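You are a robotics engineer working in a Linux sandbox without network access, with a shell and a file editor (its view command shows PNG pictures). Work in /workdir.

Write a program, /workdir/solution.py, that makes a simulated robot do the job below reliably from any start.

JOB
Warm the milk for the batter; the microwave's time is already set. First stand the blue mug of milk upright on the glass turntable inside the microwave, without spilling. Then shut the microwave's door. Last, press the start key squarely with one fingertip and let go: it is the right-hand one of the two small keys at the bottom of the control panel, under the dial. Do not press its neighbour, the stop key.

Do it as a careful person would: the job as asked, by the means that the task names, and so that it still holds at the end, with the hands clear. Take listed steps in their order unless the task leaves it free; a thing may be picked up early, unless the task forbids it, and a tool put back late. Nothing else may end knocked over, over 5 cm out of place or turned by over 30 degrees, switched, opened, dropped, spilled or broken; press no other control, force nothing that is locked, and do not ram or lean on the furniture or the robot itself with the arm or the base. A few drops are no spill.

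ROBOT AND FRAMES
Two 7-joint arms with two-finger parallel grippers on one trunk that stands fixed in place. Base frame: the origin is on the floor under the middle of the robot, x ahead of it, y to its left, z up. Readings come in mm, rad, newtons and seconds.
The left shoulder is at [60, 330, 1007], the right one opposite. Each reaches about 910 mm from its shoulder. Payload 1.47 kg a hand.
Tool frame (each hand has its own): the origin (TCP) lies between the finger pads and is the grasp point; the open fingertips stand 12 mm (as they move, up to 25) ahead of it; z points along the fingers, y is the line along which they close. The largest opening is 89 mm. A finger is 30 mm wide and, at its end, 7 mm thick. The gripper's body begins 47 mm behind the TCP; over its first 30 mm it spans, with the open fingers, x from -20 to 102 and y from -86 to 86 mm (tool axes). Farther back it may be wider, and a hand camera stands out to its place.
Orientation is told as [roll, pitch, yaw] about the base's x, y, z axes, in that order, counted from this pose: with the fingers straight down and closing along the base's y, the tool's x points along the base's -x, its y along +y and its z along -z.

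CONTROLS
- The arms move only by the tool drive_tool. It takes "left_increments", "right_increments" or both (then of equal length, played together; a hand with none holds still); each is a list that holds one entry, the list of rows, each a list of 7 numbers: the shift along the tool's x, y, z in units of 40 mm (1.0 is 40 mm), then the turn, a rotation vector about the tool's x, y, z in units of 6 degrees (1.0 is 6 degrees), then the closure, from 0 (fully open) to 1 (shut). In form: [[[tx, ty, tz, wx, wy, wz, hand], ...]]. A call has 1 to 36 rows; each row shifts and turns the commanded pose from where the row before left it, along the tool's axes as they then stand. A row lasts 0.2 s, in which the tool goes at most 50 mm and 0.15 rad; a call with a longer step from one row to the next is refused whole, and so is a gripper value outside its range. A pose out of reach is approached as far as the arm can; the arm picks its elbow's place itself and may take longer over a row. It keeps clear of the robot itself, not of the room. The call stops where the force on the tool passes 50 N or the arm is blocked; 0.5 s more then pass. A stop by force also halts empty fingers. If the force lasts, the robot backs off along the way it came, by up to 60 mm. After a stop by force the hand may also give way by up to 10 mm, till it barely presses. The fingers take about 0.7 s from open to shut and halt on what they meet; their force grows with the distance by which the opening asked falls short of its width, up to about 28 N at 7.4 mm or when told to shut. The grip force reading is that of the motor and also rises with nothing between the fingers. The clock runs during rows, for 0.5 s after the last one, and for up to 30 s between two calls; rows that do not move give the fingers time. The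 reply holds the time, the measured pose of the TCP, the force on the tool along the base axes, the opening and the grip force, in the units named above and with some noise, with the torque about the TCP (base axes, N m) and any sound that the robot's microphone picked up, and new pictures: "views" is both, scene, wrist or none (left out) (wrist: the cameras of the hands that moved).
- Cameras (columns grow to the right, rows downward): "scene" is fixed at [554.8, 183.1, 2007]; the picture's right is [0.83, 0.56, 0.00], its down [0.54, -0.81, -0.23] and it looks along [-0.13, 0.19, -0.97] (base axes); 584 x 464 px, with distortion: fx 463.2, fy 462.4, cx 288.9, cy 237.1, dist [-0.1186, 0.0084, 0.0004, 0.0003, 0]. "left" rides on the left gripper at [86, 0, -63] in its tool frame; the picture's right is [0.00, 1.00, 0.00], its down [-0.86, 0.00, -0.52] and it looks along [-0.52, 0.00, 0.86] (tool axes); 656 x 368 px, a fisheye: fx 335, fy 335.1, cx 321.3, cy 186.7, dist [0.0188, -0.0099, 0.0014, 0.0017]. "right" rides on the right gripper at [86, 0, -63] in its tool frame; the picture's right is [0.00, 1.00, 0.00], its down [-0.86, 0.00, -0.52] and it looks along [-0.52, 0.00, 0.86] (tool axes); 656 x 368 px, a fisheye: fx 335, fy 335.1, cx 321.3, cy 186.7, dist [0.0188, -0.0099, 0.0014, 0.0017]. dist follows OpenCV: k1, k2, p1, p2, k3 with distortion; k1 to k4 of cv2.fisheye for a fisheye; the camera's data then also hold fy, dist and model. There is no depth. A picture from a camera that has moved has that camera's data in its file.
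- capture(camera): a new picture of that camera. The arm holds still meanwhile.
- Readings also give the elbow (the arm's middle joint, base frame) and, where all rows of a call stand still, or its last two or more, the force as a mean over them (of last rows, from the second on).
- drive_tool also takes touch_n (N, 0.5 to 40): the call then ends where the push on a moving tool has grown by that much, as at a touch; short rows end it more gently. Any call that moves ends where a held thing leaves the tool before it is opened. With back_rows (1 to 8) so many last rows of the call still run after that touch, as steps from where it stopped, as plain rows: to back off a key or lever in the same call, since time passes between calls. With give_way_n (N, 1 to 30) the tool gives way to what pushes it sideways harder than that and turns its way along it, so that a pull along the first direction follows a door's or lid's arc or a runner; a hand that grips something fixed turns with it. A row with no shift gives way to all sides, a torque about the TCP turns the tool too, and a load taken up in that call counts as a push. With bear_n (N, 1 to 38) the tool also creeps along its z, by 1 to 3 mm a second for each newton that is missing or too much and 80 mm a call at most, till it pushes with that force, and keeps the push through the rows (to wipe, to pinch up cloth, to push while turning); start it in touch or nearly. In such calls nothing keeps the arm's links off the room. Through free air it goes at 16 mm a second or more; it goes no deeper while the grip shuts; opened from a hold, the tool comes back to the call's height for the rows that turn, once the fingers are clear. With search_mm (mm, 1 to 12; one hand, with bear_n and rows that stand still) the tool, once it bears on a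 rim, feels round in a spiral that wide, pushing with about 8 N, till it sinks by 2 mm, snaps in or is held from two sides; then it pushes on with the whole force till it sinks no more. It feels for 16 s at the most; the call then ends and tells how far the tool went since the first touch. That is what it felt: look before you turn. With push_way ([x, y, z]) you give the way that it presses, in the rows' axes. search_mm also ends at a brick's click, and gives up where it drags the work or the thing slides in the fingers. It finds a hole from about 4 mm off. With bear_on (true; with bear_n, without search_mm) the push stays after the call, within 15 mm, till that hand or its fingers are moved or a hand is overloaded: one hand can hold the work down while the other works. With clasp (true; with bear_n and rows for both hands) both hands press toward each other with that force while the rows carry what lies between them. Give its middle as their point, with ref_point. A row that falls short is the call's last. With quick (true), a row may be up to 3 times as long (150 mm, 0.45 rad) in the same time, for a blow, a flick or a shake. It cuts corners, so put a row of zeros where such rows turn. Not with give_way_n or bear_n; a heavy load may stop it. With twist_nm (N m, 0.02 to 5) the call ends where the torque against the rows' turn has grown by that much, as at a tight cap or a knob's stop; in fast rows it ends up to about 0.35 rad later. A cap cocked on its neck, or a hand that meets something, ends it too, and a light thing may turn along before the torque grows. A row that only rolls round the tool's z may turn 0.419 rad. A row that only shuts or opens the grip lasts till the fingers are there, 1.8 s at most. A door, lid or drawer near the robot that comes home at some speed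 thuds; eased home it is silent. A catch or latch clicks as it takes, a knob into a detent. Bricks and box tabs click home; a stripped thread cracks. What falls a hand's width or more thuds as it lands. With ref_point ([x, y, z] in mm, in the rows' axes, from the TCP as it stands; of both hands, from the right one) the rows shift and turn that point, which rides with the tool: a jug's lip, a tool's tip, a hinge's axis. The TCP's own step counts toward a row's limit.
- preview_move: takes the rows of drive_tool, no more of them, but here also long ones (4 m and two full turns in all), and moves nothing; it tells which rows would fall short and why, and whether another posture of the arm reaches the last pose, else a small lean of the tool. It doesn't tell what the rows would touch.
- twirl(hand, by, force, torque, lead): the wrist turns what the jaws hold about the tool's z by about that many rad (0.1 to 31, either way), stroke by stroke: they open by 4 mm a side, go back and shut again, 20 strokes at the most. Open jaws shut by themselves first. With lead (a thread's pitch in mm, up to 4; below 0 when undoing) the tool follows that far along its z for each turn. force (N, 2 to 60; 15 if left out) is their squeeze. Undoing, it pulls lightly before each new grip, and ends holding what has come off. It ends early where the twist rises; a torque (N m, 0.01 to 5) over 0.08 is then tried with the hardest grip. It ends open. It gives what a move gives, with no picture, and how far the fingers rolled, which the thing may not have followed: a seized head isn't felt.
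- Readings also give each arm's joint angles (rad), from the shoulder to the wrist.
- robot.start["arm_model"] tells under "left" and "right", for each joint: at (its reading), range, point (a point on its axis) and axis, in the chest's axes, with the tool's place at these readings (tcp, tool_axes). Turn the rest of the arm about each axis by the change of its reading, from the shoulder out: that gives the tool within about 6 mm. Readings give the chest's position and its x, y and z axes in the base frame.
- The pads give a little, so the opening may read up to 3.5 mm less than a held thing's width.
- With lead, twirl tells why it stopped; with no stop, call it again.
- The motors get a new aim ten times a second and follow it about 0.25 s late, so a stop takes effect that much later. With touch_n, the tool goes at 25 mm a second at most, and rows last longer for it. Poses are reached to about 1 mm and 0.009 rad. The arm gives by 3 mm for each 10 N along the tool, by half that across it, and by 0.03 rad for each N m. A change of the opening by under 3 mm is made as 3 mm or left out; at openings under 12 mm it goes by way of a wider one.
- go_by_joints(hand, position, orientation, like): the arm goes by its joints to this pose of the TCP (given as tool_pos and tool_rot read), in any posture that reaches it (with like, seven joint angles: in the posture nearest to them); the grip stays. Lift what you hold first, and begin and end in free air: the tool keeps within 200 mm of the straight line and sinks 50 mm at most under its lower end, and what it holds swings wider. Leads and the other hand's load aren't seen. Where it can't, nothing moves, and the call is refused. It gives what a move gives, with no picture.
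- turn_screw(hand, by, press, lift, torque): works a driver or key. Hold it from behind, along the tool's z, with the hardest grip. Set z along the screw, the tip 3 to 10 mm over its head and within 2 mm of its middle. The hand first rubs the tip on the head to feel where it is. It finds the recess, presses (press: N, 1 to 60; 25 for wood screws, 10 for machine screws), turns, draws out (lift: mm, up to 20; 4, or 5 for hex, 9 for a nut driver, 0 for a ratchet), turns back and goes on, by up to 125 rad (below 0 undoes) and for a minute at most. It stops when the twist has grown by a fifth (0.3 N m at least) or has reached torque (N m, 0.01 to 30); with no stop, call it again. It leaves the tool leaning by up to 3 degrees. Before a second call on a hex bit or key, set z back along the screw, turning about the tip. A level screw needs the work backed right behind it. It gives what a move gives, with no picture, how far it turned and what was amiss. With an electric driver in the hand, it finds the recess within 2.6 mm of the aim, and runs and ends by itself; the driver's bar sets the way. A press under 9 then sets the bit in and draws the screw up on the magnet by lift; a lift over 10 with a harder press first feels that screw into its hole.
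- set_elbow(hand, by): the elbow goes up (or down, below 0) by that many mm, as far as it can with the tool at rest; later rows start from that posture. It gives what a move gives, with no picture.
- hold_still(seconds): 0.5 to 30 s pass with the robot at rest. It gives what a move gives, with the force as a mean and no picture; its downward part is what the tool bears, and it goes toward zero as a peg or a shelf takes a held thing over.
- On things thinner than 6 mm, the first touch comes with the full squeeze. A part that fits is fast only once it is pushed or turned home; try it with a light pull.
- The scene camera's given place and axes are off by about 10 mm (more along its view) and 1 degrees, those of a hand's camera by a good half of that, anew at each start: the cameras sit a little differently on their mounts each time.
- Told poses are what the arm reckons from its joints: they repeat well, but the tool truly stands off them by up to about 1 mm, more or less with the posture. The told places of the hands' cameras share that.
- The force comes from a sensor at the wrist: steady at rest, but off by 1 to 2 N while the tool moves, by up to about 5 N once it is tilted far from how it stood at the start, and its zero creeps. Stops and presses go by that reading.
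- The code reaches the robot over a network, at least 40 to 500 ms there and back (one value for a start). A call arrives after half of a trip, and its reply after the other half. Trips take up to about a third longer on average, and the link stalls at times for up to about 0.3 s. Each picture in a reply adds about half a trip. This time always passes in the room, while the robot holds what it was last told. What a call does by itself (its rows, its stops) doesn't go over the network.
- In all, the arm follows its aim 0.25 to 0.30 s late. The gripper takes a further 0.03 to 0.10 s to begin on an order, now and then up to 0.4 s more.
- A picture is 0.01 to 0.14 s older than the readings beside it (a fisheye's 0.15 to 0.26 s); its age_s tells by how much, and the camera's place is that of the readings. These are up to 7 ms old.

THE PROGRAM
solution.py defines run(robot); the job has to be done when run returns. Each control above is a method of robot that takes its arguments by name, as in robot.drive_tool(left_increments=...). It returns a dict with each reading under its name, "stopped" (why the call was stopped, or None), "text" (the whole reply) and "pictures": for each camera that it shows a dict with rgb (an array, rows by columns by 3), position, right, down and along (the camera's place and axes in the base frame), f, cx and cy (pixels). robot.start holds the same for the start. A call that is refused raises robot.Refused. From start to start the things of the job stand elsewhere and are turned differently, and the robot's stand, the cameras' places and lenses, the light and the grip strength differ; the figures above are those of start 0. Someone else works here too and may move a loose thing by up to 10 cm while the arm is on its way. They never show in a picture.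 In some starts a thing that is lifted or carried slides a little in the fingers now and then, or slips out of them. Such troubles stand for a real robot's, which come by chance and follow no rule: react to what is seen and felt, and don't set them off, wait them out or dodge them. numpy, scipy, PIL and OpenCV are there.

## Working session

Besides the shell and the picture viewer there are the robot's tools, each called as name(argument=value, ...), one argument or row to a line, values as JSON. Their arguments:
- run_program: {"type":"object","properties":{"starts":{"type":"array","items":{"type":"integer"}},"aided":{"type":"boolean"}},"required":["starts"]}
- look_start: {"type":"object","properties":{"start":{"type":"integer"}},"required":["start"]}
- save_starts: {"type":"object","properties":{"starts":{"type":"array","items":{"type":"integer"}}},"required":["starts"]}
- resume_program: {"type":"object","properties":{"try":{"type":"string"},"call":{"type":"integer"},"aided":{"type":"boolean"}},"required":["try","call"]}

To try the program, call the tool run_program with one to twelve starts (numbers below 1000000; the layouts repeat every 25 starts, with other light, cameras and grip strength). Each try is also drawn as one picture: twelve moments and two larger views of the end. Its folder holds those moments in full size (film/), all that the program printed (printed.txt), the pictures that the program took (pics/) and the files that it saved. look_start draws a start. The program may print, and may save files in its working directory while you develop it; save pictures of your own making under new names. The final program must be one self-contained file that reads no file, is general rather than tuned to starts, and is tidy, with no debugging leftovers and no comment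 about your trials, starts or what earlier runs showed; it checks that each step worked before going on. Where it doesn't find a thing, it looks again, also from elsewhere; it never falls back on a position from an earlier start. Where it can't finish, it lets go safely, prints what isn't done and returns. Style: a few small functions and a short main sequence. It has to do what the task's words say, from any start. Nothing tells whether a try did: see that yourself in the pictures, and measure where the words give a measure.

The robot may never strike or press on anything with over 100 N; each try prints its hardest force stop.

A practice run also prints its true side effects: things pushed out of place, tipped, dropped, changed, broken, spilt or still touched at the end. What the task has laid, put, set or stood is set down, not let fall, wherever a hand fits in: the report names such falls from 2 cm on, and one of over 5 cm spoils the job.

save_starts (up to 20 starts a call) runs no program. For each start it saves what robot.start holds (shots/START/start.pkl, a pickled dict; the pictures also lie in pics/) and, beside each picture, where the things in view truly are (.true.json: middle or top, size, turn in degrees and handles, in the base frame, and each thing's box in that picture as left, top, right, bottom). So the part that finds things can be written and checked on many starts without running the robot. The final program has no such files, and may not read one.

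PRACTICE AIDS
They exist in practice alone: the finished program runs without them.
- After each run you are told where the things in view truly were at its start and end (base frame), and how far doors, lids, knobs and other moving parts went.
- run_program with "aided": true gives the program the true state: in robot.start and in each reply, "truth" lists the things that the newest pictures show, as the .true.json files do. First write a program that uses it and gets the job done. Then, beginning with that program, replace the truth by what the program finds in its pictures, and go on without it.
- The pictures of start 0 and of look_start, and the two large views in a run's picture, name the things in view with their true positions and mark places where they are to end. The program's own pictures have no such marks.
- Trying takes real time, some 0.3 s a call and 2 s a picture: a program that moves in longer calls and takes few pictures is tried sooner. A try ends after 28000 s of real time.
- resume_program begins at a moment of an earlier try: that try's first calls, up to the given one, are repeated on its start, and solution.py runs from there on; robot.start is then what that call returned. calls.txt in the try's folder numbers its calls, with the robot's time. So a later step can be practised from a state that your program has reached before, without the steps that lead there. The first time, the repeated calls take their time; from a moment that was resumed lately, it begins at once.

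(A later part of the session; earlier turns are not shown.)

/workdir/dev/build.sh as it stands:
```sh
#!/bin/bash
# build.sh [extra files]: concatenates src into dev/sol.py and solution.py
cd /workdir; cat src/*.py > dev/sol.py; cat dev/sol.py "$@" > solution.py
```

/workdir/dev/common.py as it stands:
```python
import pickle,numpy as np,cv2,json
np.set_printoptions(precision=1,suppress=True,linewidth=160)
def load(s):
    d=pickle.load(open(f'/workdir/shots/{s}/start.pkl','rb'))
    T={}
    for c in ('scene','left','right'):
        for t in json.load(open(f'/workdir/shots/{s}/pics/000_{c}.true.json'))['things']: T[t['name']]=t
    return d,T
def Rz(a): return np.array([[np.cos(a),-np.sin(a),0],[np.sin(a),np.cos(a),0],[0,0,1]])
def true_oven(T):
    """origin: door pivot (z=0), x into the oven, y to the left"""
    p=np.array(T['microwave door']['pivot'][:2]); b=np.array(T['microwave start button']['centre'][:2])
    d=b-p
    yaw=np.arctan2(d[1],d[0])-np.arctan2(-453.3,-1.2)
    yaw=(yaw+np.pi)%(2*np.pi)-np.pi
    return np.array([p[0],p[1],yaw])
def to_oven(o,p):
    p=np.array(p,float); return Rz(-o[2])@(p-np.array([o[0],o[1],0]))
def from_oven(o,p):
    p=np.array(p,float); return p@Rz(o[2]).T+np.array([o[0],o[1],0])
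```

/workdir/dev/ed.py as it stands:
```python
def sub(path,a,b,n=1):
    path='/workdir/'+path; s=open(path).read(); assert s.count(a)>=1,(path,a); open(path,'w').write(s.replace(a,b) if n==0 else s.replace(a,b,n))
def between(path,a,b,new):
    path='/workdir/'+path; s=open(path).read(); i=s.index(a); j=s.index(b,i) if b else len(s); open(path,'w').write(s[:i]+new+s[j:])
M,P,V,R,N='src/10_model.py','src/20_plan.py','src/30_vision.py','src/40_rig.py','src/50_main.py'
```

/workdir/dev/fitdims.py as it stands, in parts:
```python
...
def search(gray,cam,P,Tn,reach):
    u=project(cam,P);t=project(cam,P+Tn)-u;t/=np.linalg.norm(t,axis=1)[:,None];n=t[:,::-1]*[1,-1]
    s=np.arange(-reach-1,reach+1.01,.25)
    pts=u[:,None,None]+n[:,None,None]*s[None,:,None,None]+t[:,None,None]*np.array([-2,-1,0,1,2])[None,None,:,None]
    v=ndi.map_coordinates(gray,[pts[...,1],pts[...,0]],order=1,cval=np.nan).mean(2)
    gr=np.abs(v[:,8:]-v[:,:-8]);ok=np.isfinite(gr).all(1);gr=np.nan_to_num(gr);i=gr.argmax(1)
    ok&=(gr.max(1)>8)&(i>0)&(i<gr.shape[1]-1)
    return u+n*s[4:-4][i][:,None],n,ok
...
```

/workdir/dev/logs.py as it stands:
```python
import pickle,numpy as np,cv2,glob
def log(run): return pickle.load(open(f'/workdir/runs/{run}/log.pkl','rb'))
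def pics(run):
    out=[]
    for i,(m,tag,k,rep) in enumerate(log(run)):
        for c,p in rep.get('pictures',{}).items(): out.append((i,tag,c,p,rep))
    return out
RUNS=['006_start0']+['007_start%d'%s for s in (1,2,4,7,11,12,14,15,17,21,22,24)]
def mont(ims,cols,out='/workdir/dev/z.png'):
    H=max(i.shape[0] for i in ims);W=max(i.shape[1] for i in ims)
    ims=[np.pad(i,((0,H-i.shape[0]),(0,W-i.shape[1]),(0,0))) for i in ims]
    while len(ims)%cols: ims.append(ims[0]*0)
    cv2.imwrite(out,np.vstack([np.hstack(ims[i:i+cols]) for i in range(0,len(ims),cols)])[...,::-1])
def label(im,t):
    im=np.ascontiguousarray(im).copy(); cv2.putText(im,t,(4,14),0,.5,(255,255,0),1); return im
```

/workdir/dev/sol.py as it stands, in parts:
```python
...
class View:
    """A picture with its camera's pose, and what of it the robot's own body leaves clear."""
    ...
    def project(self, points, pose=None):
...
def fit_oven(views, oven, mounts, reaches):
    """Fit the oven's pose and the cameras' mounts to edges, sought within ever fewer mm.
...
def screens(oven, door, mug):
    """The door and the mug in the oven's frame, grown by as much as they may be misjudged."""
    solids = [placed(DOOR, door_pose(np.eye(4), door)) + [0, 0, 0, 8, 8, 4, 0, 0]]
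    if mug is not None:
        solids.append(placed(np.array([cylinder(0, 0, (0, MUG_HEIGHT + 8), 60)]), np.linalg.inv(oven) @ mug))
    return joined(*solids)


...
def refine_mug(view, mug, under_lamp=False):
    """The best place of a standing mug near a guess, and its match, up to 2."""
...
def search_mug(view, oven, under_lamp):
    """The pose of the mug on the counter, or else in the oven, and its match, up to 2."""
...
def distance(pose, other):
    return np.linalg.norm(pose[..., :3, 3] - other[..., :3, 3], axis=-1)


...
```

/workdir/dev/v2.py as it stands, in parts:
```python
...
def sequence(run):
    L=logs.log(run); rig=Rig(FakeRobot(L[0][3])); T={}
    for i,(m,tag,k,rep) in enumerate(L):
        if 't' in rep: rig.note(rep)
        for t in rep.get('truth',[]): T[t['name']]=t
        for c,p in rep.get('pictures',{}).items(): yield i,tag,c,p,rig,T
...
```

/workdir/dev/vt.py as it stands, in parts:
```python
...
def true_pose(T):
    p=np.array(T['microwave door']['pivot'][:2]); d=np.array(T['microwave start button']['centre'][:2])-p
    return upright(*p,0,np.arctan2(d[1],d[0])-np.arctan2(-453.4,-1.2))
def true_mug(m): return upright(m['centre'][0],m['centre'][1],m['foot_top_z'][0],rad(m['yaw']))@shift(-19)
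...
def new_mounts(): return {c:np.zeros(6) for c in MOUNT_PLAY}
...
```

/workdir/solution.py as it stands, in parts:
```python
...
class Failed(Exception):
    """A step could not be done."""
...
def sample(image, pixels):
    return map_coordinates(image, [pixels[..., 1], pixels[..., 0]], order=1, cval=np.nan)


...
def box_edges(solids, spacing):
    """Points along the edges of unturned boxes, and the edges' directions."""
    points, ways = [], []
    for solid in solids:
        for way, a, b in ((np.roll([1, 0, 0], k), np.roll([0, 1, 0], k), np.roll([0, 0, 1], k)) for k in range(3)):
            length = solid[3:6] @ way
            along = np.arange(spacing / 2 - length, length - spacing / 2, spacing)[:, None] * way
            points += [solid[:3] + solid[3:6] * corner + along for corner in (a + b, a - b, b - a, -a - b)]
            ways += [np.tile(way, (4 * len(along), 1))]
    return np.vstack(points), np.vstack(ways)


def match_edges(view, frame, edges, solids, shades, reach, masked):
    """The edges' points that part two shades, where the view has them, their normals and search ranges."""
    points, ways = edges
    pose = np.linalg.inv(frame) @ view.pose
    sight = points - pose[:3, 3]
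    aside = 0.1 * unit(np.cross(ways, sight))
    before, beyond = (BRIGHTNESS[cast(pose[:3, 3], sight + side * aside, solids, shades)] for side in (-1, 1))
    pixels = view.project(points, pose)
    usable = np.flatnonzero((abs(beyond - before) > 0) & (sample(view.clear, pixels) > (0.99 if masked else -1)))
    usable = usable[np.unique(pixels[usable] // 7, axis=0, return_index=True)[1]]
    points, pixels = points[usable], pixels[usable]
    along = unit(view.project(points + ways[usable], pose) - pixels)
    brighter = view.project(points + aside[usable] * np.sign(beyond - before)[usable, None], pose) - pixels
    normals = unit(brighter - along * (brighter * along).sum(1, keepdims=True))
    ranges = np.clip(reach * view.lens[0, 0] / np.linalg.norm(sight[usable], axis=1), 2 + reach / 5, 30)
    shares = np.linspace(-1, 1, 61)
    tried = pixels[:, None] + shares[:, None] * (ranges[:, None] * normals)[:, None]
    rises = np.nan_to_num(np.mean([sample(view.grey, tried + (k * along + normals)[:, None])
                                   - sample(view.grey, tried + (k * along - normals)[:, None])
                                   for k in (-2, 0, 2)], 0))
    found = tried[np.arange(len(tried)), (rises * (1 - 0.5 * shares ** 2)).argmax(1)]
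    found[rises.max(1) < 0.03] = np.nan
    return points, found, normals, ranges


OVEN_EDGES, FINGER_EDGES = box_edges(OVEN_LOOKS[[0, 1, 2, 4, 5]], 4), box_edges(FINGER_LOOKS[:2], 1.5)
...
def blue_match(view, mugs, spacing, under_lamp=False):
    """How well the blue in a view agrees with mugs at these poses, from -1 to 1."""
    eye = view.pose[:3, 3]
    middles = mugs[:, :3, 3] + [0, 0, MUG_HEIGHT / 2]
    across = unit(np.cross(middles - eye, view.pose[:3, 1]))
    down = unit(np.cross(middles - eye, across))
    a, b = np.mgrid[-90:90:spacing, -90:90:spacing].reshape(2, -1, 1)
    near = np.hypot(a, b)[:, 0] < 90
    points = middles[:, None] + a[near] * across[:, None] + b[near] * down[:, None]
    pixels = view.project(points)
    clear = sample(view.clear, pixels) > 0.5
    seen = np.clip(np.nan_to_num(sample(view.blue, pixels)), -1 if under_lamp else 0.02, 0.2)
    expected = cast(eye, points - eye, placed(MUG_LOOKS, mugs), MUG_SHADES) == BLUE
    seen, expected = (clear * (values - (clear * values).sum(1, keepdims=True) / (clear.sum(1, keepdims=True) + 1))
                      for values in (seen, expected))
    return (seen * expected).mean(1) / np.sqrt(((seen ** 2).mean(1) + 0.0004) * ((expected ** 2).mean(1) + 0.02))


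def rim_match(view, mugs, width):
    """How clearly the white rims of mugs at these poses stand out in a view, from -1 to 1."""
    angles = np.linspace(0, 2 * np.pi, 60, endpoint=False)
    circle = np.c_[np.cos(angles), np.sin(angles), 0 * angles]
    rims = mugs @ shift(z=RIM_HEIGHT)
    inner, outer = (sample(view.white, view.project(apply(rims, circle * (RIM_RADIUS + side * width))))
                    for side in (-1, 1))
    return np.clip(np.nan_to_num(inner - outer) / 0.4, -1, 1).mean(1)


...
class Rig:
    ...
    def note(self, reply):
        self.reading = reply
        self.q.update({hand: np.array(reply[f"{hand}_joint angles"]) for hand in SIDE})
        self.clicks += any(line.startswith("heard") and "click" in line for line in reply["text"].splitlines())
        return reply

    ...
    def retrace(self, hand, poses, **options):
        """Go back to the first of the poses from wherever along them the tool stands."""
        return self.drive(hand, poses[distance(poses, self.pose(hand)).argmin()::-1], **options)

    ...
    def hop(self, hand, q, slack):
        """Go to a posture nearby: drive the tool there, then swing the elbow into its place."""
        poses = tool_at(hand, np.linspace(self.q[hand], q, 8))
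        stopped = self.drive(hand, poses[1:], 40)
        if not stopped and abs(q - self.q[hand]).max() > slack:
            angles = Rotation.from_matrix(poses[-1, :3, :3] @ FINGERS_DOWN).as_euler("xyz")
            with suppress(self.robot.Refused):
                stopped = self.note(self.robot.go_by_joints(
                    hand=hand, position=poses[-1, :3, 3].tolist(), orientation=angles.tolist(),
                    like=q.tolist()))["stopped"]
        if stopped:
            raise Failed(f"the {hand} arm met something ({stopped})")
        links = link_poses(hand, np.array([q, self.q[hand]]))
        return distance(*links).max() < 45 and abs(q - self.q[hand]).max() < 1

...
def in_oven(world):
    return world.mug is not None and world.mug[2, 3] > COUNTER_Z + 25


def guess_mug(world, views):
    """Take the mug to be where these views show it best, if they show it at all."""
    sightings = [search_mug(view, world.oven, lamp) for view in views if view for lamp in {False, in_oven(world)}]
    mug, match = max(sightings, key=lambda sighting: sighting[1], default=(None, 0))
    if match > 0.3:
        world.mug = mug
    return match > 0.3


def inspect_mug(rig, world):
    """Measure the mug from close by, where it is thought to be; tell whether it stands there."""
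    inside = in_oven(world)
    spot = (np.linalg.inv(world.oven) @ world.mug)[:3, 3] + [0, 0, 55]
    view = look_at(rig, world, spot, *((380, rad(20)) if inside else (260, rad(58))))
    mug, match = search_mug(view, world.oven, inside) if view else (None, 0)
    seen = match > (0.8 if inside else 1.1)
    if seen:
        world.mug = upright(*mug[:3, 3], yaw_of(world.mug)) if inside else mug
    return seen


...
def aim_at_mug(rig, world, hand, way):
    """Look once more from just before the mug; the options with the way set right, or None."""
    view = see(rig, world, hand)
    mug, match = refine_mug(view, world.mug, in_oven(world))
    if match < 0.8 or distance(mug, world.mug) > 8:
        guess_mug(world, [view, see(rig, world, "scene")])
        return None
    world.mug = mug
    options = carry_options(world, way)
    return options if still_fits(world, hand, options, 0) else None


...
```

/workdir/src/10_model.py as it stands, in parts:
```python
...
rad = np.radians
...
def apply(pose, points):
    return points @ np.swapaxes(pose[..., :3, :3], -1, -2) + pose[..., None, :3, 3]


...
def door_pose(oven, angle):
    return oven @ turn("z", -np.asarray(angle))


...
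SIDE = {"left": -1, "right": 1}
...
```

```bash
cd /workdir/dev; cat > v15.py <<'EOF'
from vt import *
for run in sys.argv[1:]:
    last=None; out=[]
    for i,(m,tag,k,rep) in enumerate(logs.log(run)):
        T={t['name']:t for t in rep.get('truth',[])}
        if 'mug' not in T or 't' not in rep: continue
        p=np.array(T['mug']['centre']); held=min(rep['left_finger_gap'],rep['right_finger_gap'])<85
        d=min(np.linalg.norm(p-rep[h+'_tool_pos']) for h in SIDE)
        if last is not None and not held and not last[1] and np.linalg.norm(p-last[0])>3: out.append('call %d moved %s hand %.0f->%.0f'%(i,p-last[0],last[2],d))
        last=p,held,d
    if out: print(run,out)
EOF
OMP_NUM_THREADS=1 python v15.py $(cd ../runs; ls -d 01[345]_*)
```

```text
013_start0 ['call 134 moved [-2.  7.  0.] hand 360->363', 'call 135 moved [-7. -2.  0.] hand 363->379', 'call 136 moved [ 3. -7.  0.] hand 379->431', 'call 137 moved [4. 1. 0.] hand 431->432', 'call 138 moved [1. 7. 0.] hand 432->528', 'call 139 moved [-4.  2.  0.] hand 528->530', 'call 140 moved [-4. -8.  0.] hand 530->713', 'call 141 moved [9. 1. 0.] hand 713->976', 'call 142 moved [-3.  6.  0.] hand 976->1025', 'call 143 moved [-6. -2.  0.] hand 1025->1055', 'call 144 moved [-1. -3.  0.] hand 1055->1053', 'call 145 moved [ 3. -4.  0.] hand 1053->1053']
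014_start1 ['call 130 moved [  0. -38.   0.] hand 359->354', 'call 131 moved [36. -3.  0.] hand 354->407', 'call 132 moved [-29.  46.   0.] hand 407->421', 'call 133 moved [-13. -14.   0.] hand 421->412']
014_start11 ['call 110 moved [ 11. -14.   0.] hand 360->352', 'call 111 moved [13.  9.  0.] hand 352->384', 'call 112 moved [-22.  10.   0.] hand 384->409', 'call 113 moved [-2. -7.  0.] hand 409->403']
014_start12 ['call 123 moved [-34.   4.   0.] hand 389->354', 'call 124 moved [ -6. -35.   0.] hand 354->356', 'call 125 moved [45. 21.  0.] hand 356->469', 'call 126 moved [-11.  15.   0.] hand 469->459']
014_start14 ['call 137 moved [-24.  32.   0.] hand 390->365', 'call 138 moved [-24. -21.   0.] hand 365->355', 'call 139 moved [ 43. -21.   0.] hand 355->437', 'call 140 moved [ 6. 14.  0.] hand 437->440']
014_start2 ['call 159 moved [-13.  19.   0.] hand 375->382', 'call 160 moved [-24. -12.   0.] hand 382->375', 'call 161 moved [ 32. -20.   0.] hand 375->428', 'call 162 moved [ 5. 15.  0.] hand 428->440']
014_start7 ['call 159 moved [7. 5. 0.] hand 355->360', 'call 160 moved [-5.  9.  0.] hand 360->380', 'call 161 moved [ -6. -13.   0.] hand 380->448', 'call 162 moved [ 5. -1.  0.] hand 448->450']
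014_start8 ['call 122 moved [-20.  12.   0.] hand 380->360', 'call 123 moved [-13. -18.   0.] hand 360->359', 'call 124 moved [32. -5.  0.] hand 359->430', 'call 125 moved [ 1. 11.  0.] hand 430->429']
014_start9 ['call 151 moved [-12.   7.   0.] hand 379->376', 'call 152 moved [-12. -12.   0.] hand 376->372', 'call 153 moved [24. -5.  0.] hand 372->494', 'call 154 moved [1. 8. 0.] hand 494->499']
015_start113 ['call 121 moved [ 14. -10.   0.] hand 352->349', 'call 122 moved [15. 11.  0.] hand 349->381', 'call 123 moved [-26.  14.   0.] hand 381->438', 'call 124 moved [-3. -9.  0.] hand 438->430', 'call 126 moved [ 2. -9.  0.] hand 430->425']
015_start116 ['call 134 moved [-14. -16.   0.] hand 371->351', 'call 135 moved [ 15. -10.   0.] hand 351->384', 'call 136 moved [ 1. 26.  0.] hand 384->428', 'call 137 moved [-9. -2.  0.] hand 428->420']
015_start119 ['call 159 moved [-16.  11.   0.] hand 382->377', 'call 160 moved [-11. -14.   0.] hand 377->374', 'call 161 moved [25. -7.  0.] hand 374->425', 'call 162 moved [2. 8. 0.] hand 425->431', 'call 164 moved [-4.  9.  0.] hand 431->432']
015_start120 ['call 125 moved [-36.  -2.   0.] hand 385->346', 'call 126 moved [ -3. -36.   0.] hand 346->354', 'call 127 moved [49. 22.  0.] hand 354->426', 'call 128 moved [-8. 15.  0.] hand 426->416', 'call 130 moved [-19.   7.   0.] hand 416->398']
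015_start121 ['call 175 moved [29. 10.  0.] hand 348->368', 'call 176 moved [-4. 32.  0.] hand 368->409', 'call 177 moved [-38. -32.   0.] hand 409->422', 'call 178 moved [ 13. -10.   0.] hand 422->426']
015_start3 ['call 136 moved [-4. -5.  0.] hand 372->363', 'call 137 moved [ 5. -6.  0.] hand 363->374', 'call 138 moved [ 4. 10.  0.] hand 374->432', 'call 139 moved [-4.  1.  0.] hand 432->430']
```

```bash
cd /workdir/dev; cat > v16.py <<'EOF'
from v2 import *
ims=[]
for run in sys.argv[1:]:
  M=new_mounts(); V=[]; keep=None
  for i,tag,c,p,rig,T in sequence(run):
    if i==0: tr=true_pose(T)
    v=View(c,p,rig,M); v.screens=screens(tr,rad(100),true_mug(T['mug'])); V.append(v)
    if c=='scene' and i and keep is None: keep=v,p,dict(rig.q)
    if len(V)==5: break
  o,sh=fit_oven(V,tr,M,(25,14,8,5,3)); v,p,q=keep
  c=v.project(np.array([[60,330,1007.]]))[0]; K=5; W=55
  A=np.array([[K,0,-K*(c[0]-W)],[0,K,-K*(c[1]-W)]]); im=cv2.warpAffine(p['rgb'],A,(2*W*K,2*W*K),flags=cv2.INTER_CUBIC)
  a=np.linspace(0,6.28,60)
  def dots(P,col):
    for u in v.project(P): cv2.circle(im,tuple(np.int32(A@[*u,1])),1,col,-1)
  for r,col in((50,(0,255,0)),(72,(255,0,0))): dots(np.c_[60+r*np.cos(a),330+r*np.sin(a),1007+0*a],col)
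  dots(apply(door_pose(o,np.linspace(1.1,1.75,80)),np.array([[28,-373,1007.]]))[:,0],(255,255,0))
  ims.append(logs.label(im,run+' q1 %.2f q2 %.2f'%tuple(q['left'][:2])))
logs.mont(ims,3)
EOF
OMP_NUM_THREADS=1 python v16.py 015_start117 015_start104 014_start24 015_start110 015_start119 015_start115
```

```text
(no output)
```

View /workdir/dev/z.png

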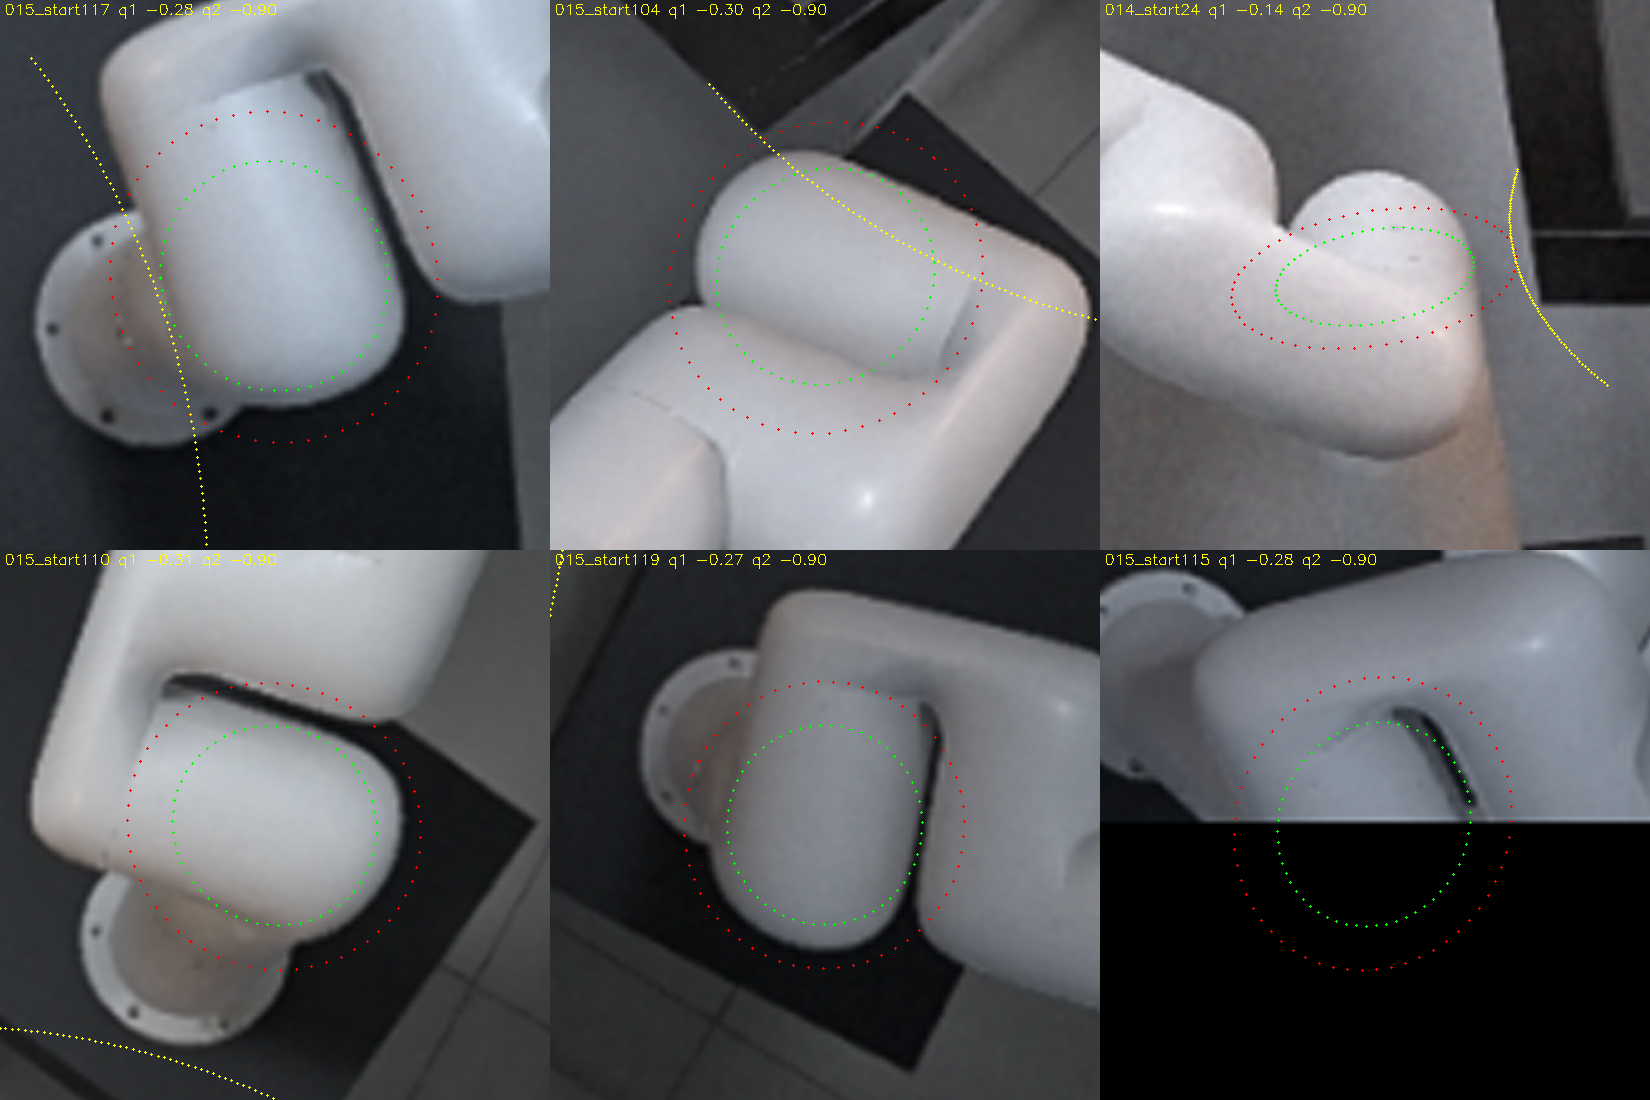

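```bash
cd /workdir/dev; grep -h -B1 "inspect_mug" ../runs/01[34]_*/trace.txt | grep search_mug | awk '{print $4}' | sort -n | tr '\n' ' '; echo; cat > v17.py <<'EOF'
from v2 import *
for run in sys.argv[1:]:
  M=new_mounts(); V=[]; out=[]
  for i,tag,c,p,rig,T in sequence(run):
    if i==0: o=true_pose(T)
    if T['microwave door']['now']<90: break
    v=View(c,p,rig,M)
    if v.open_hand is None: continue
    tm=true_mug(T['mug']); v.screens=screens(o,rad(100),tm); V.append(v)
    if i==0: continue
    o,sh=fit_oven(V,o,M,(14,8,5,3)); d=distance(v.pose,tm)
    if len(V)==3: out.append('empty %.2f'%search_mug(v,o,True)[1])
    elif tm[2,3]>950: out.append('inside %.2f/%.2f counter %.2f'%(search_mug(v,o,True)[1],search_mug(v,o,True)[1],search_mug(v,o,False)[1]))
    else: out.append('aim %.2f'%refine_mug(v,tm)[1])
  print(run,*out,flush=True)
EOF
(OMP_NUM_THREADS=1 python v17.py $(cd ../runs; ls -d 015_* | head -6) > a.txt 2>&1 &
OMP_NUM_THREADS=1 python v17.py $(cd ../runs; ls -d 015_* | tail -6) > b.txt 2>&1 ; wait); sleep 10; cat a.txt b.txt; awk 'length>110{print FILENAME":"FNR": "length}' ../src/*.py; python -m pyflakes sol.py 2>&1 | head
```

```text
0.50 0.98 1.00 1.01 1.01 1.01 1.01 1.01 1.03 1.04 1.05 1.06 1.07 1.07 1.07 1.07 1.07 1.08 1.08 1.50 1.54 1.54 1.56 1.57 1.61 1.62 1.64 1.65 1.65 1.65 1.66 1.66 1.67 1.67 1.68 1.69 1.71 1.72 1.73 1.73 1.76 1.77 
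015_start104 empty 0.51 aim 1.62 aim 1.48 inside 1.00/1.00 counter 0.41
015_start110 empty 0.57 aim 1.50 aim 1.62 aim 1.64 aim 1.48 inside 1.03/1.03 counter 0.88
015_start113 empty 0.42 aim 1.67 aim 1.50 inside 1.05/1.05 counter 0.54
015_start115 empty 0.42 aim 1.52 aim 1.62 aim 1.56 aim 1.54 inside 0.98/0.98 counter 0.48
015_start116 empty 0.41 aim 1.61 aim 1.66 inside 1.02/1.02 counter 0.62
015_start117 empty 0.46 aim 1.68 aim 1.45 inside 1.01/1.01 counter 0.62
015_start118 empty 0.60 aim 1.77 aim 1.54 aim 1.70 aim 1.37 inside 1.07/1.07 counter 0.61
015_start119 empty 0.49 aim 1.72 aim 1.27 aim 1.63 aim 1.41 inside 1.01/1.01 counter 0.66
015_start120 empty 0.70 aim 1.56 aim 1.63 inside 0.95/0.95 counter 0.56
015_start121 empty 0.48 aim 1.51 aim 1.54 aim 1.54 aim 1.48 aim 1.71 aim 1.56 inside 0.99/0.99 counter 0.50
015_start123 empty 0.38 aim 1.73 aim 1.53 aim 1.53 aim 1.38 inside 0.99/0.99 counter 0.72
015_start3 empty 0.45 aim 1.73 aim 1.55 aim 1.60 aim 1.37 inside 0.98/0.98 counter 0.55
../src/30_vision.py:188: 115
../src/30_vision.py:204: 113
../src/30_vision.py:295: 115
../src/30_vision.py:297: 113
../src/40_rig.py:42: 111
../src/50_main.py:66: 114
python3.13: No module named pyflakes
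```

```bash
cd /workdir/dev && cat > e1.py <<'EOF'
from ed import *
sub(V,'''        for way, a, b in ((np.roll([1, 0, 0], k), np.roll([0, 1, 0], k), np.roll([0, 0, 1], k)) for k in range(3)):''',
'''        for way, a, b in (np.roll(np.eye(3), k, 1) for k in range(3)):''')
sub(V,'''    usable = np.flatnonzero((abs(beyond - before) > 0) & (sample(view.clear, pixels) > (0.99 if masked else -1)))
''','''    in_view = sample(view.clear, pixels) > (0.99 if masked else -1)
    usable = np.flatnonzero((abs(beyond - before) > 0) & in_view)
''')
between(V,'''    seen, expected = (clear * (values''','''def rim_match''','''    count = clear.sum(1, keepdims=True) + 1
    seen, expected = (clear * (values - (clear * values).sum(1, keepdims=True) / count)
                      for values in (seen, expected))
    spread = np.sqrt(((seen ** 2).mean(1) + 0.0004) * ((expected ** 2).mean(1) + 0.02))
    return (seen * expected).mean(1) / spread


''')
sub(R,'''        self.clicks += any(line.startswith("heard") and "click" in line for line in reply["text"].splitlines())
''','''        sounds = [line for line in reply["text"].splitlines() if line.startswith("heard")]
        self.clicks += any("click" in sound for sound in sounds)
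''')
sub(R,'''        if stopped:
            raise Failed(f"the {hand} arm met''','''        if stopped:
            self.retrace(hand, poses, touch_n=10)
            raise Failed(f"the {hand} arm met''')
sub(N,'''    sightings = [search_mug(view, world.oven, lamp) for view in views if view for lamp in {False, in_oven(world)}]
''','''    sightings = [search_mug(view, world.oven, inside)
                 for view in views if view for inside in {False, in_oven(world)}]
''')
sub(N,'''def guess_mug(''','''def surely_seen(world, match):
    """Whether a match shows the mug; under the oven's lamp it looks less blue."""
    return match > (0.8 if in_oven(world) else 1.1)


def guess_mug(''')
sub(N,'seen = match > (0.8 if inside else 1.1)','seen = surely_seen(world, match)')
sub(N,'if match < 0.8 or distance','if not surely_seen(world, match) or distance')
EOF
python e1.py; ./build.sh; cd ..; awk 'length>110' solution.py; wc -l solution.py; OMP_NUM_THREADS=1 python - <<'EOF'
import ast,collections,re
s=open('/workdir/solution.py').read(); t=ast.parse(s)
used=collections.Counter(re.findall(r'\w+',s))
names=[n.name for n in ast.walk(t) if isinstance(n,(ast.FunctionDef,ast.ClassDef))]+[n.id for n in ast.walk(t) if isinstance(n,ast.Name) and isinstance(n.ctx,ast.Store)]
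print('unused',sorted({n for n in names if used[n]<2})); print([l for l in s.split('\n') if re.search(r'open\(|pickle|truth|print\(',l)])
import sys; sys.path.insert(0,'/workdir'); sys.dont_write_bytecode=True; import solution; print(solution.OVEN_EDGES[0].shape)
EOF
```

```text
1382 solution.py
unused []
['        print(f"Not done: {\', \'.join(steps)}; {trouble}.")']
(4380, 3)
```

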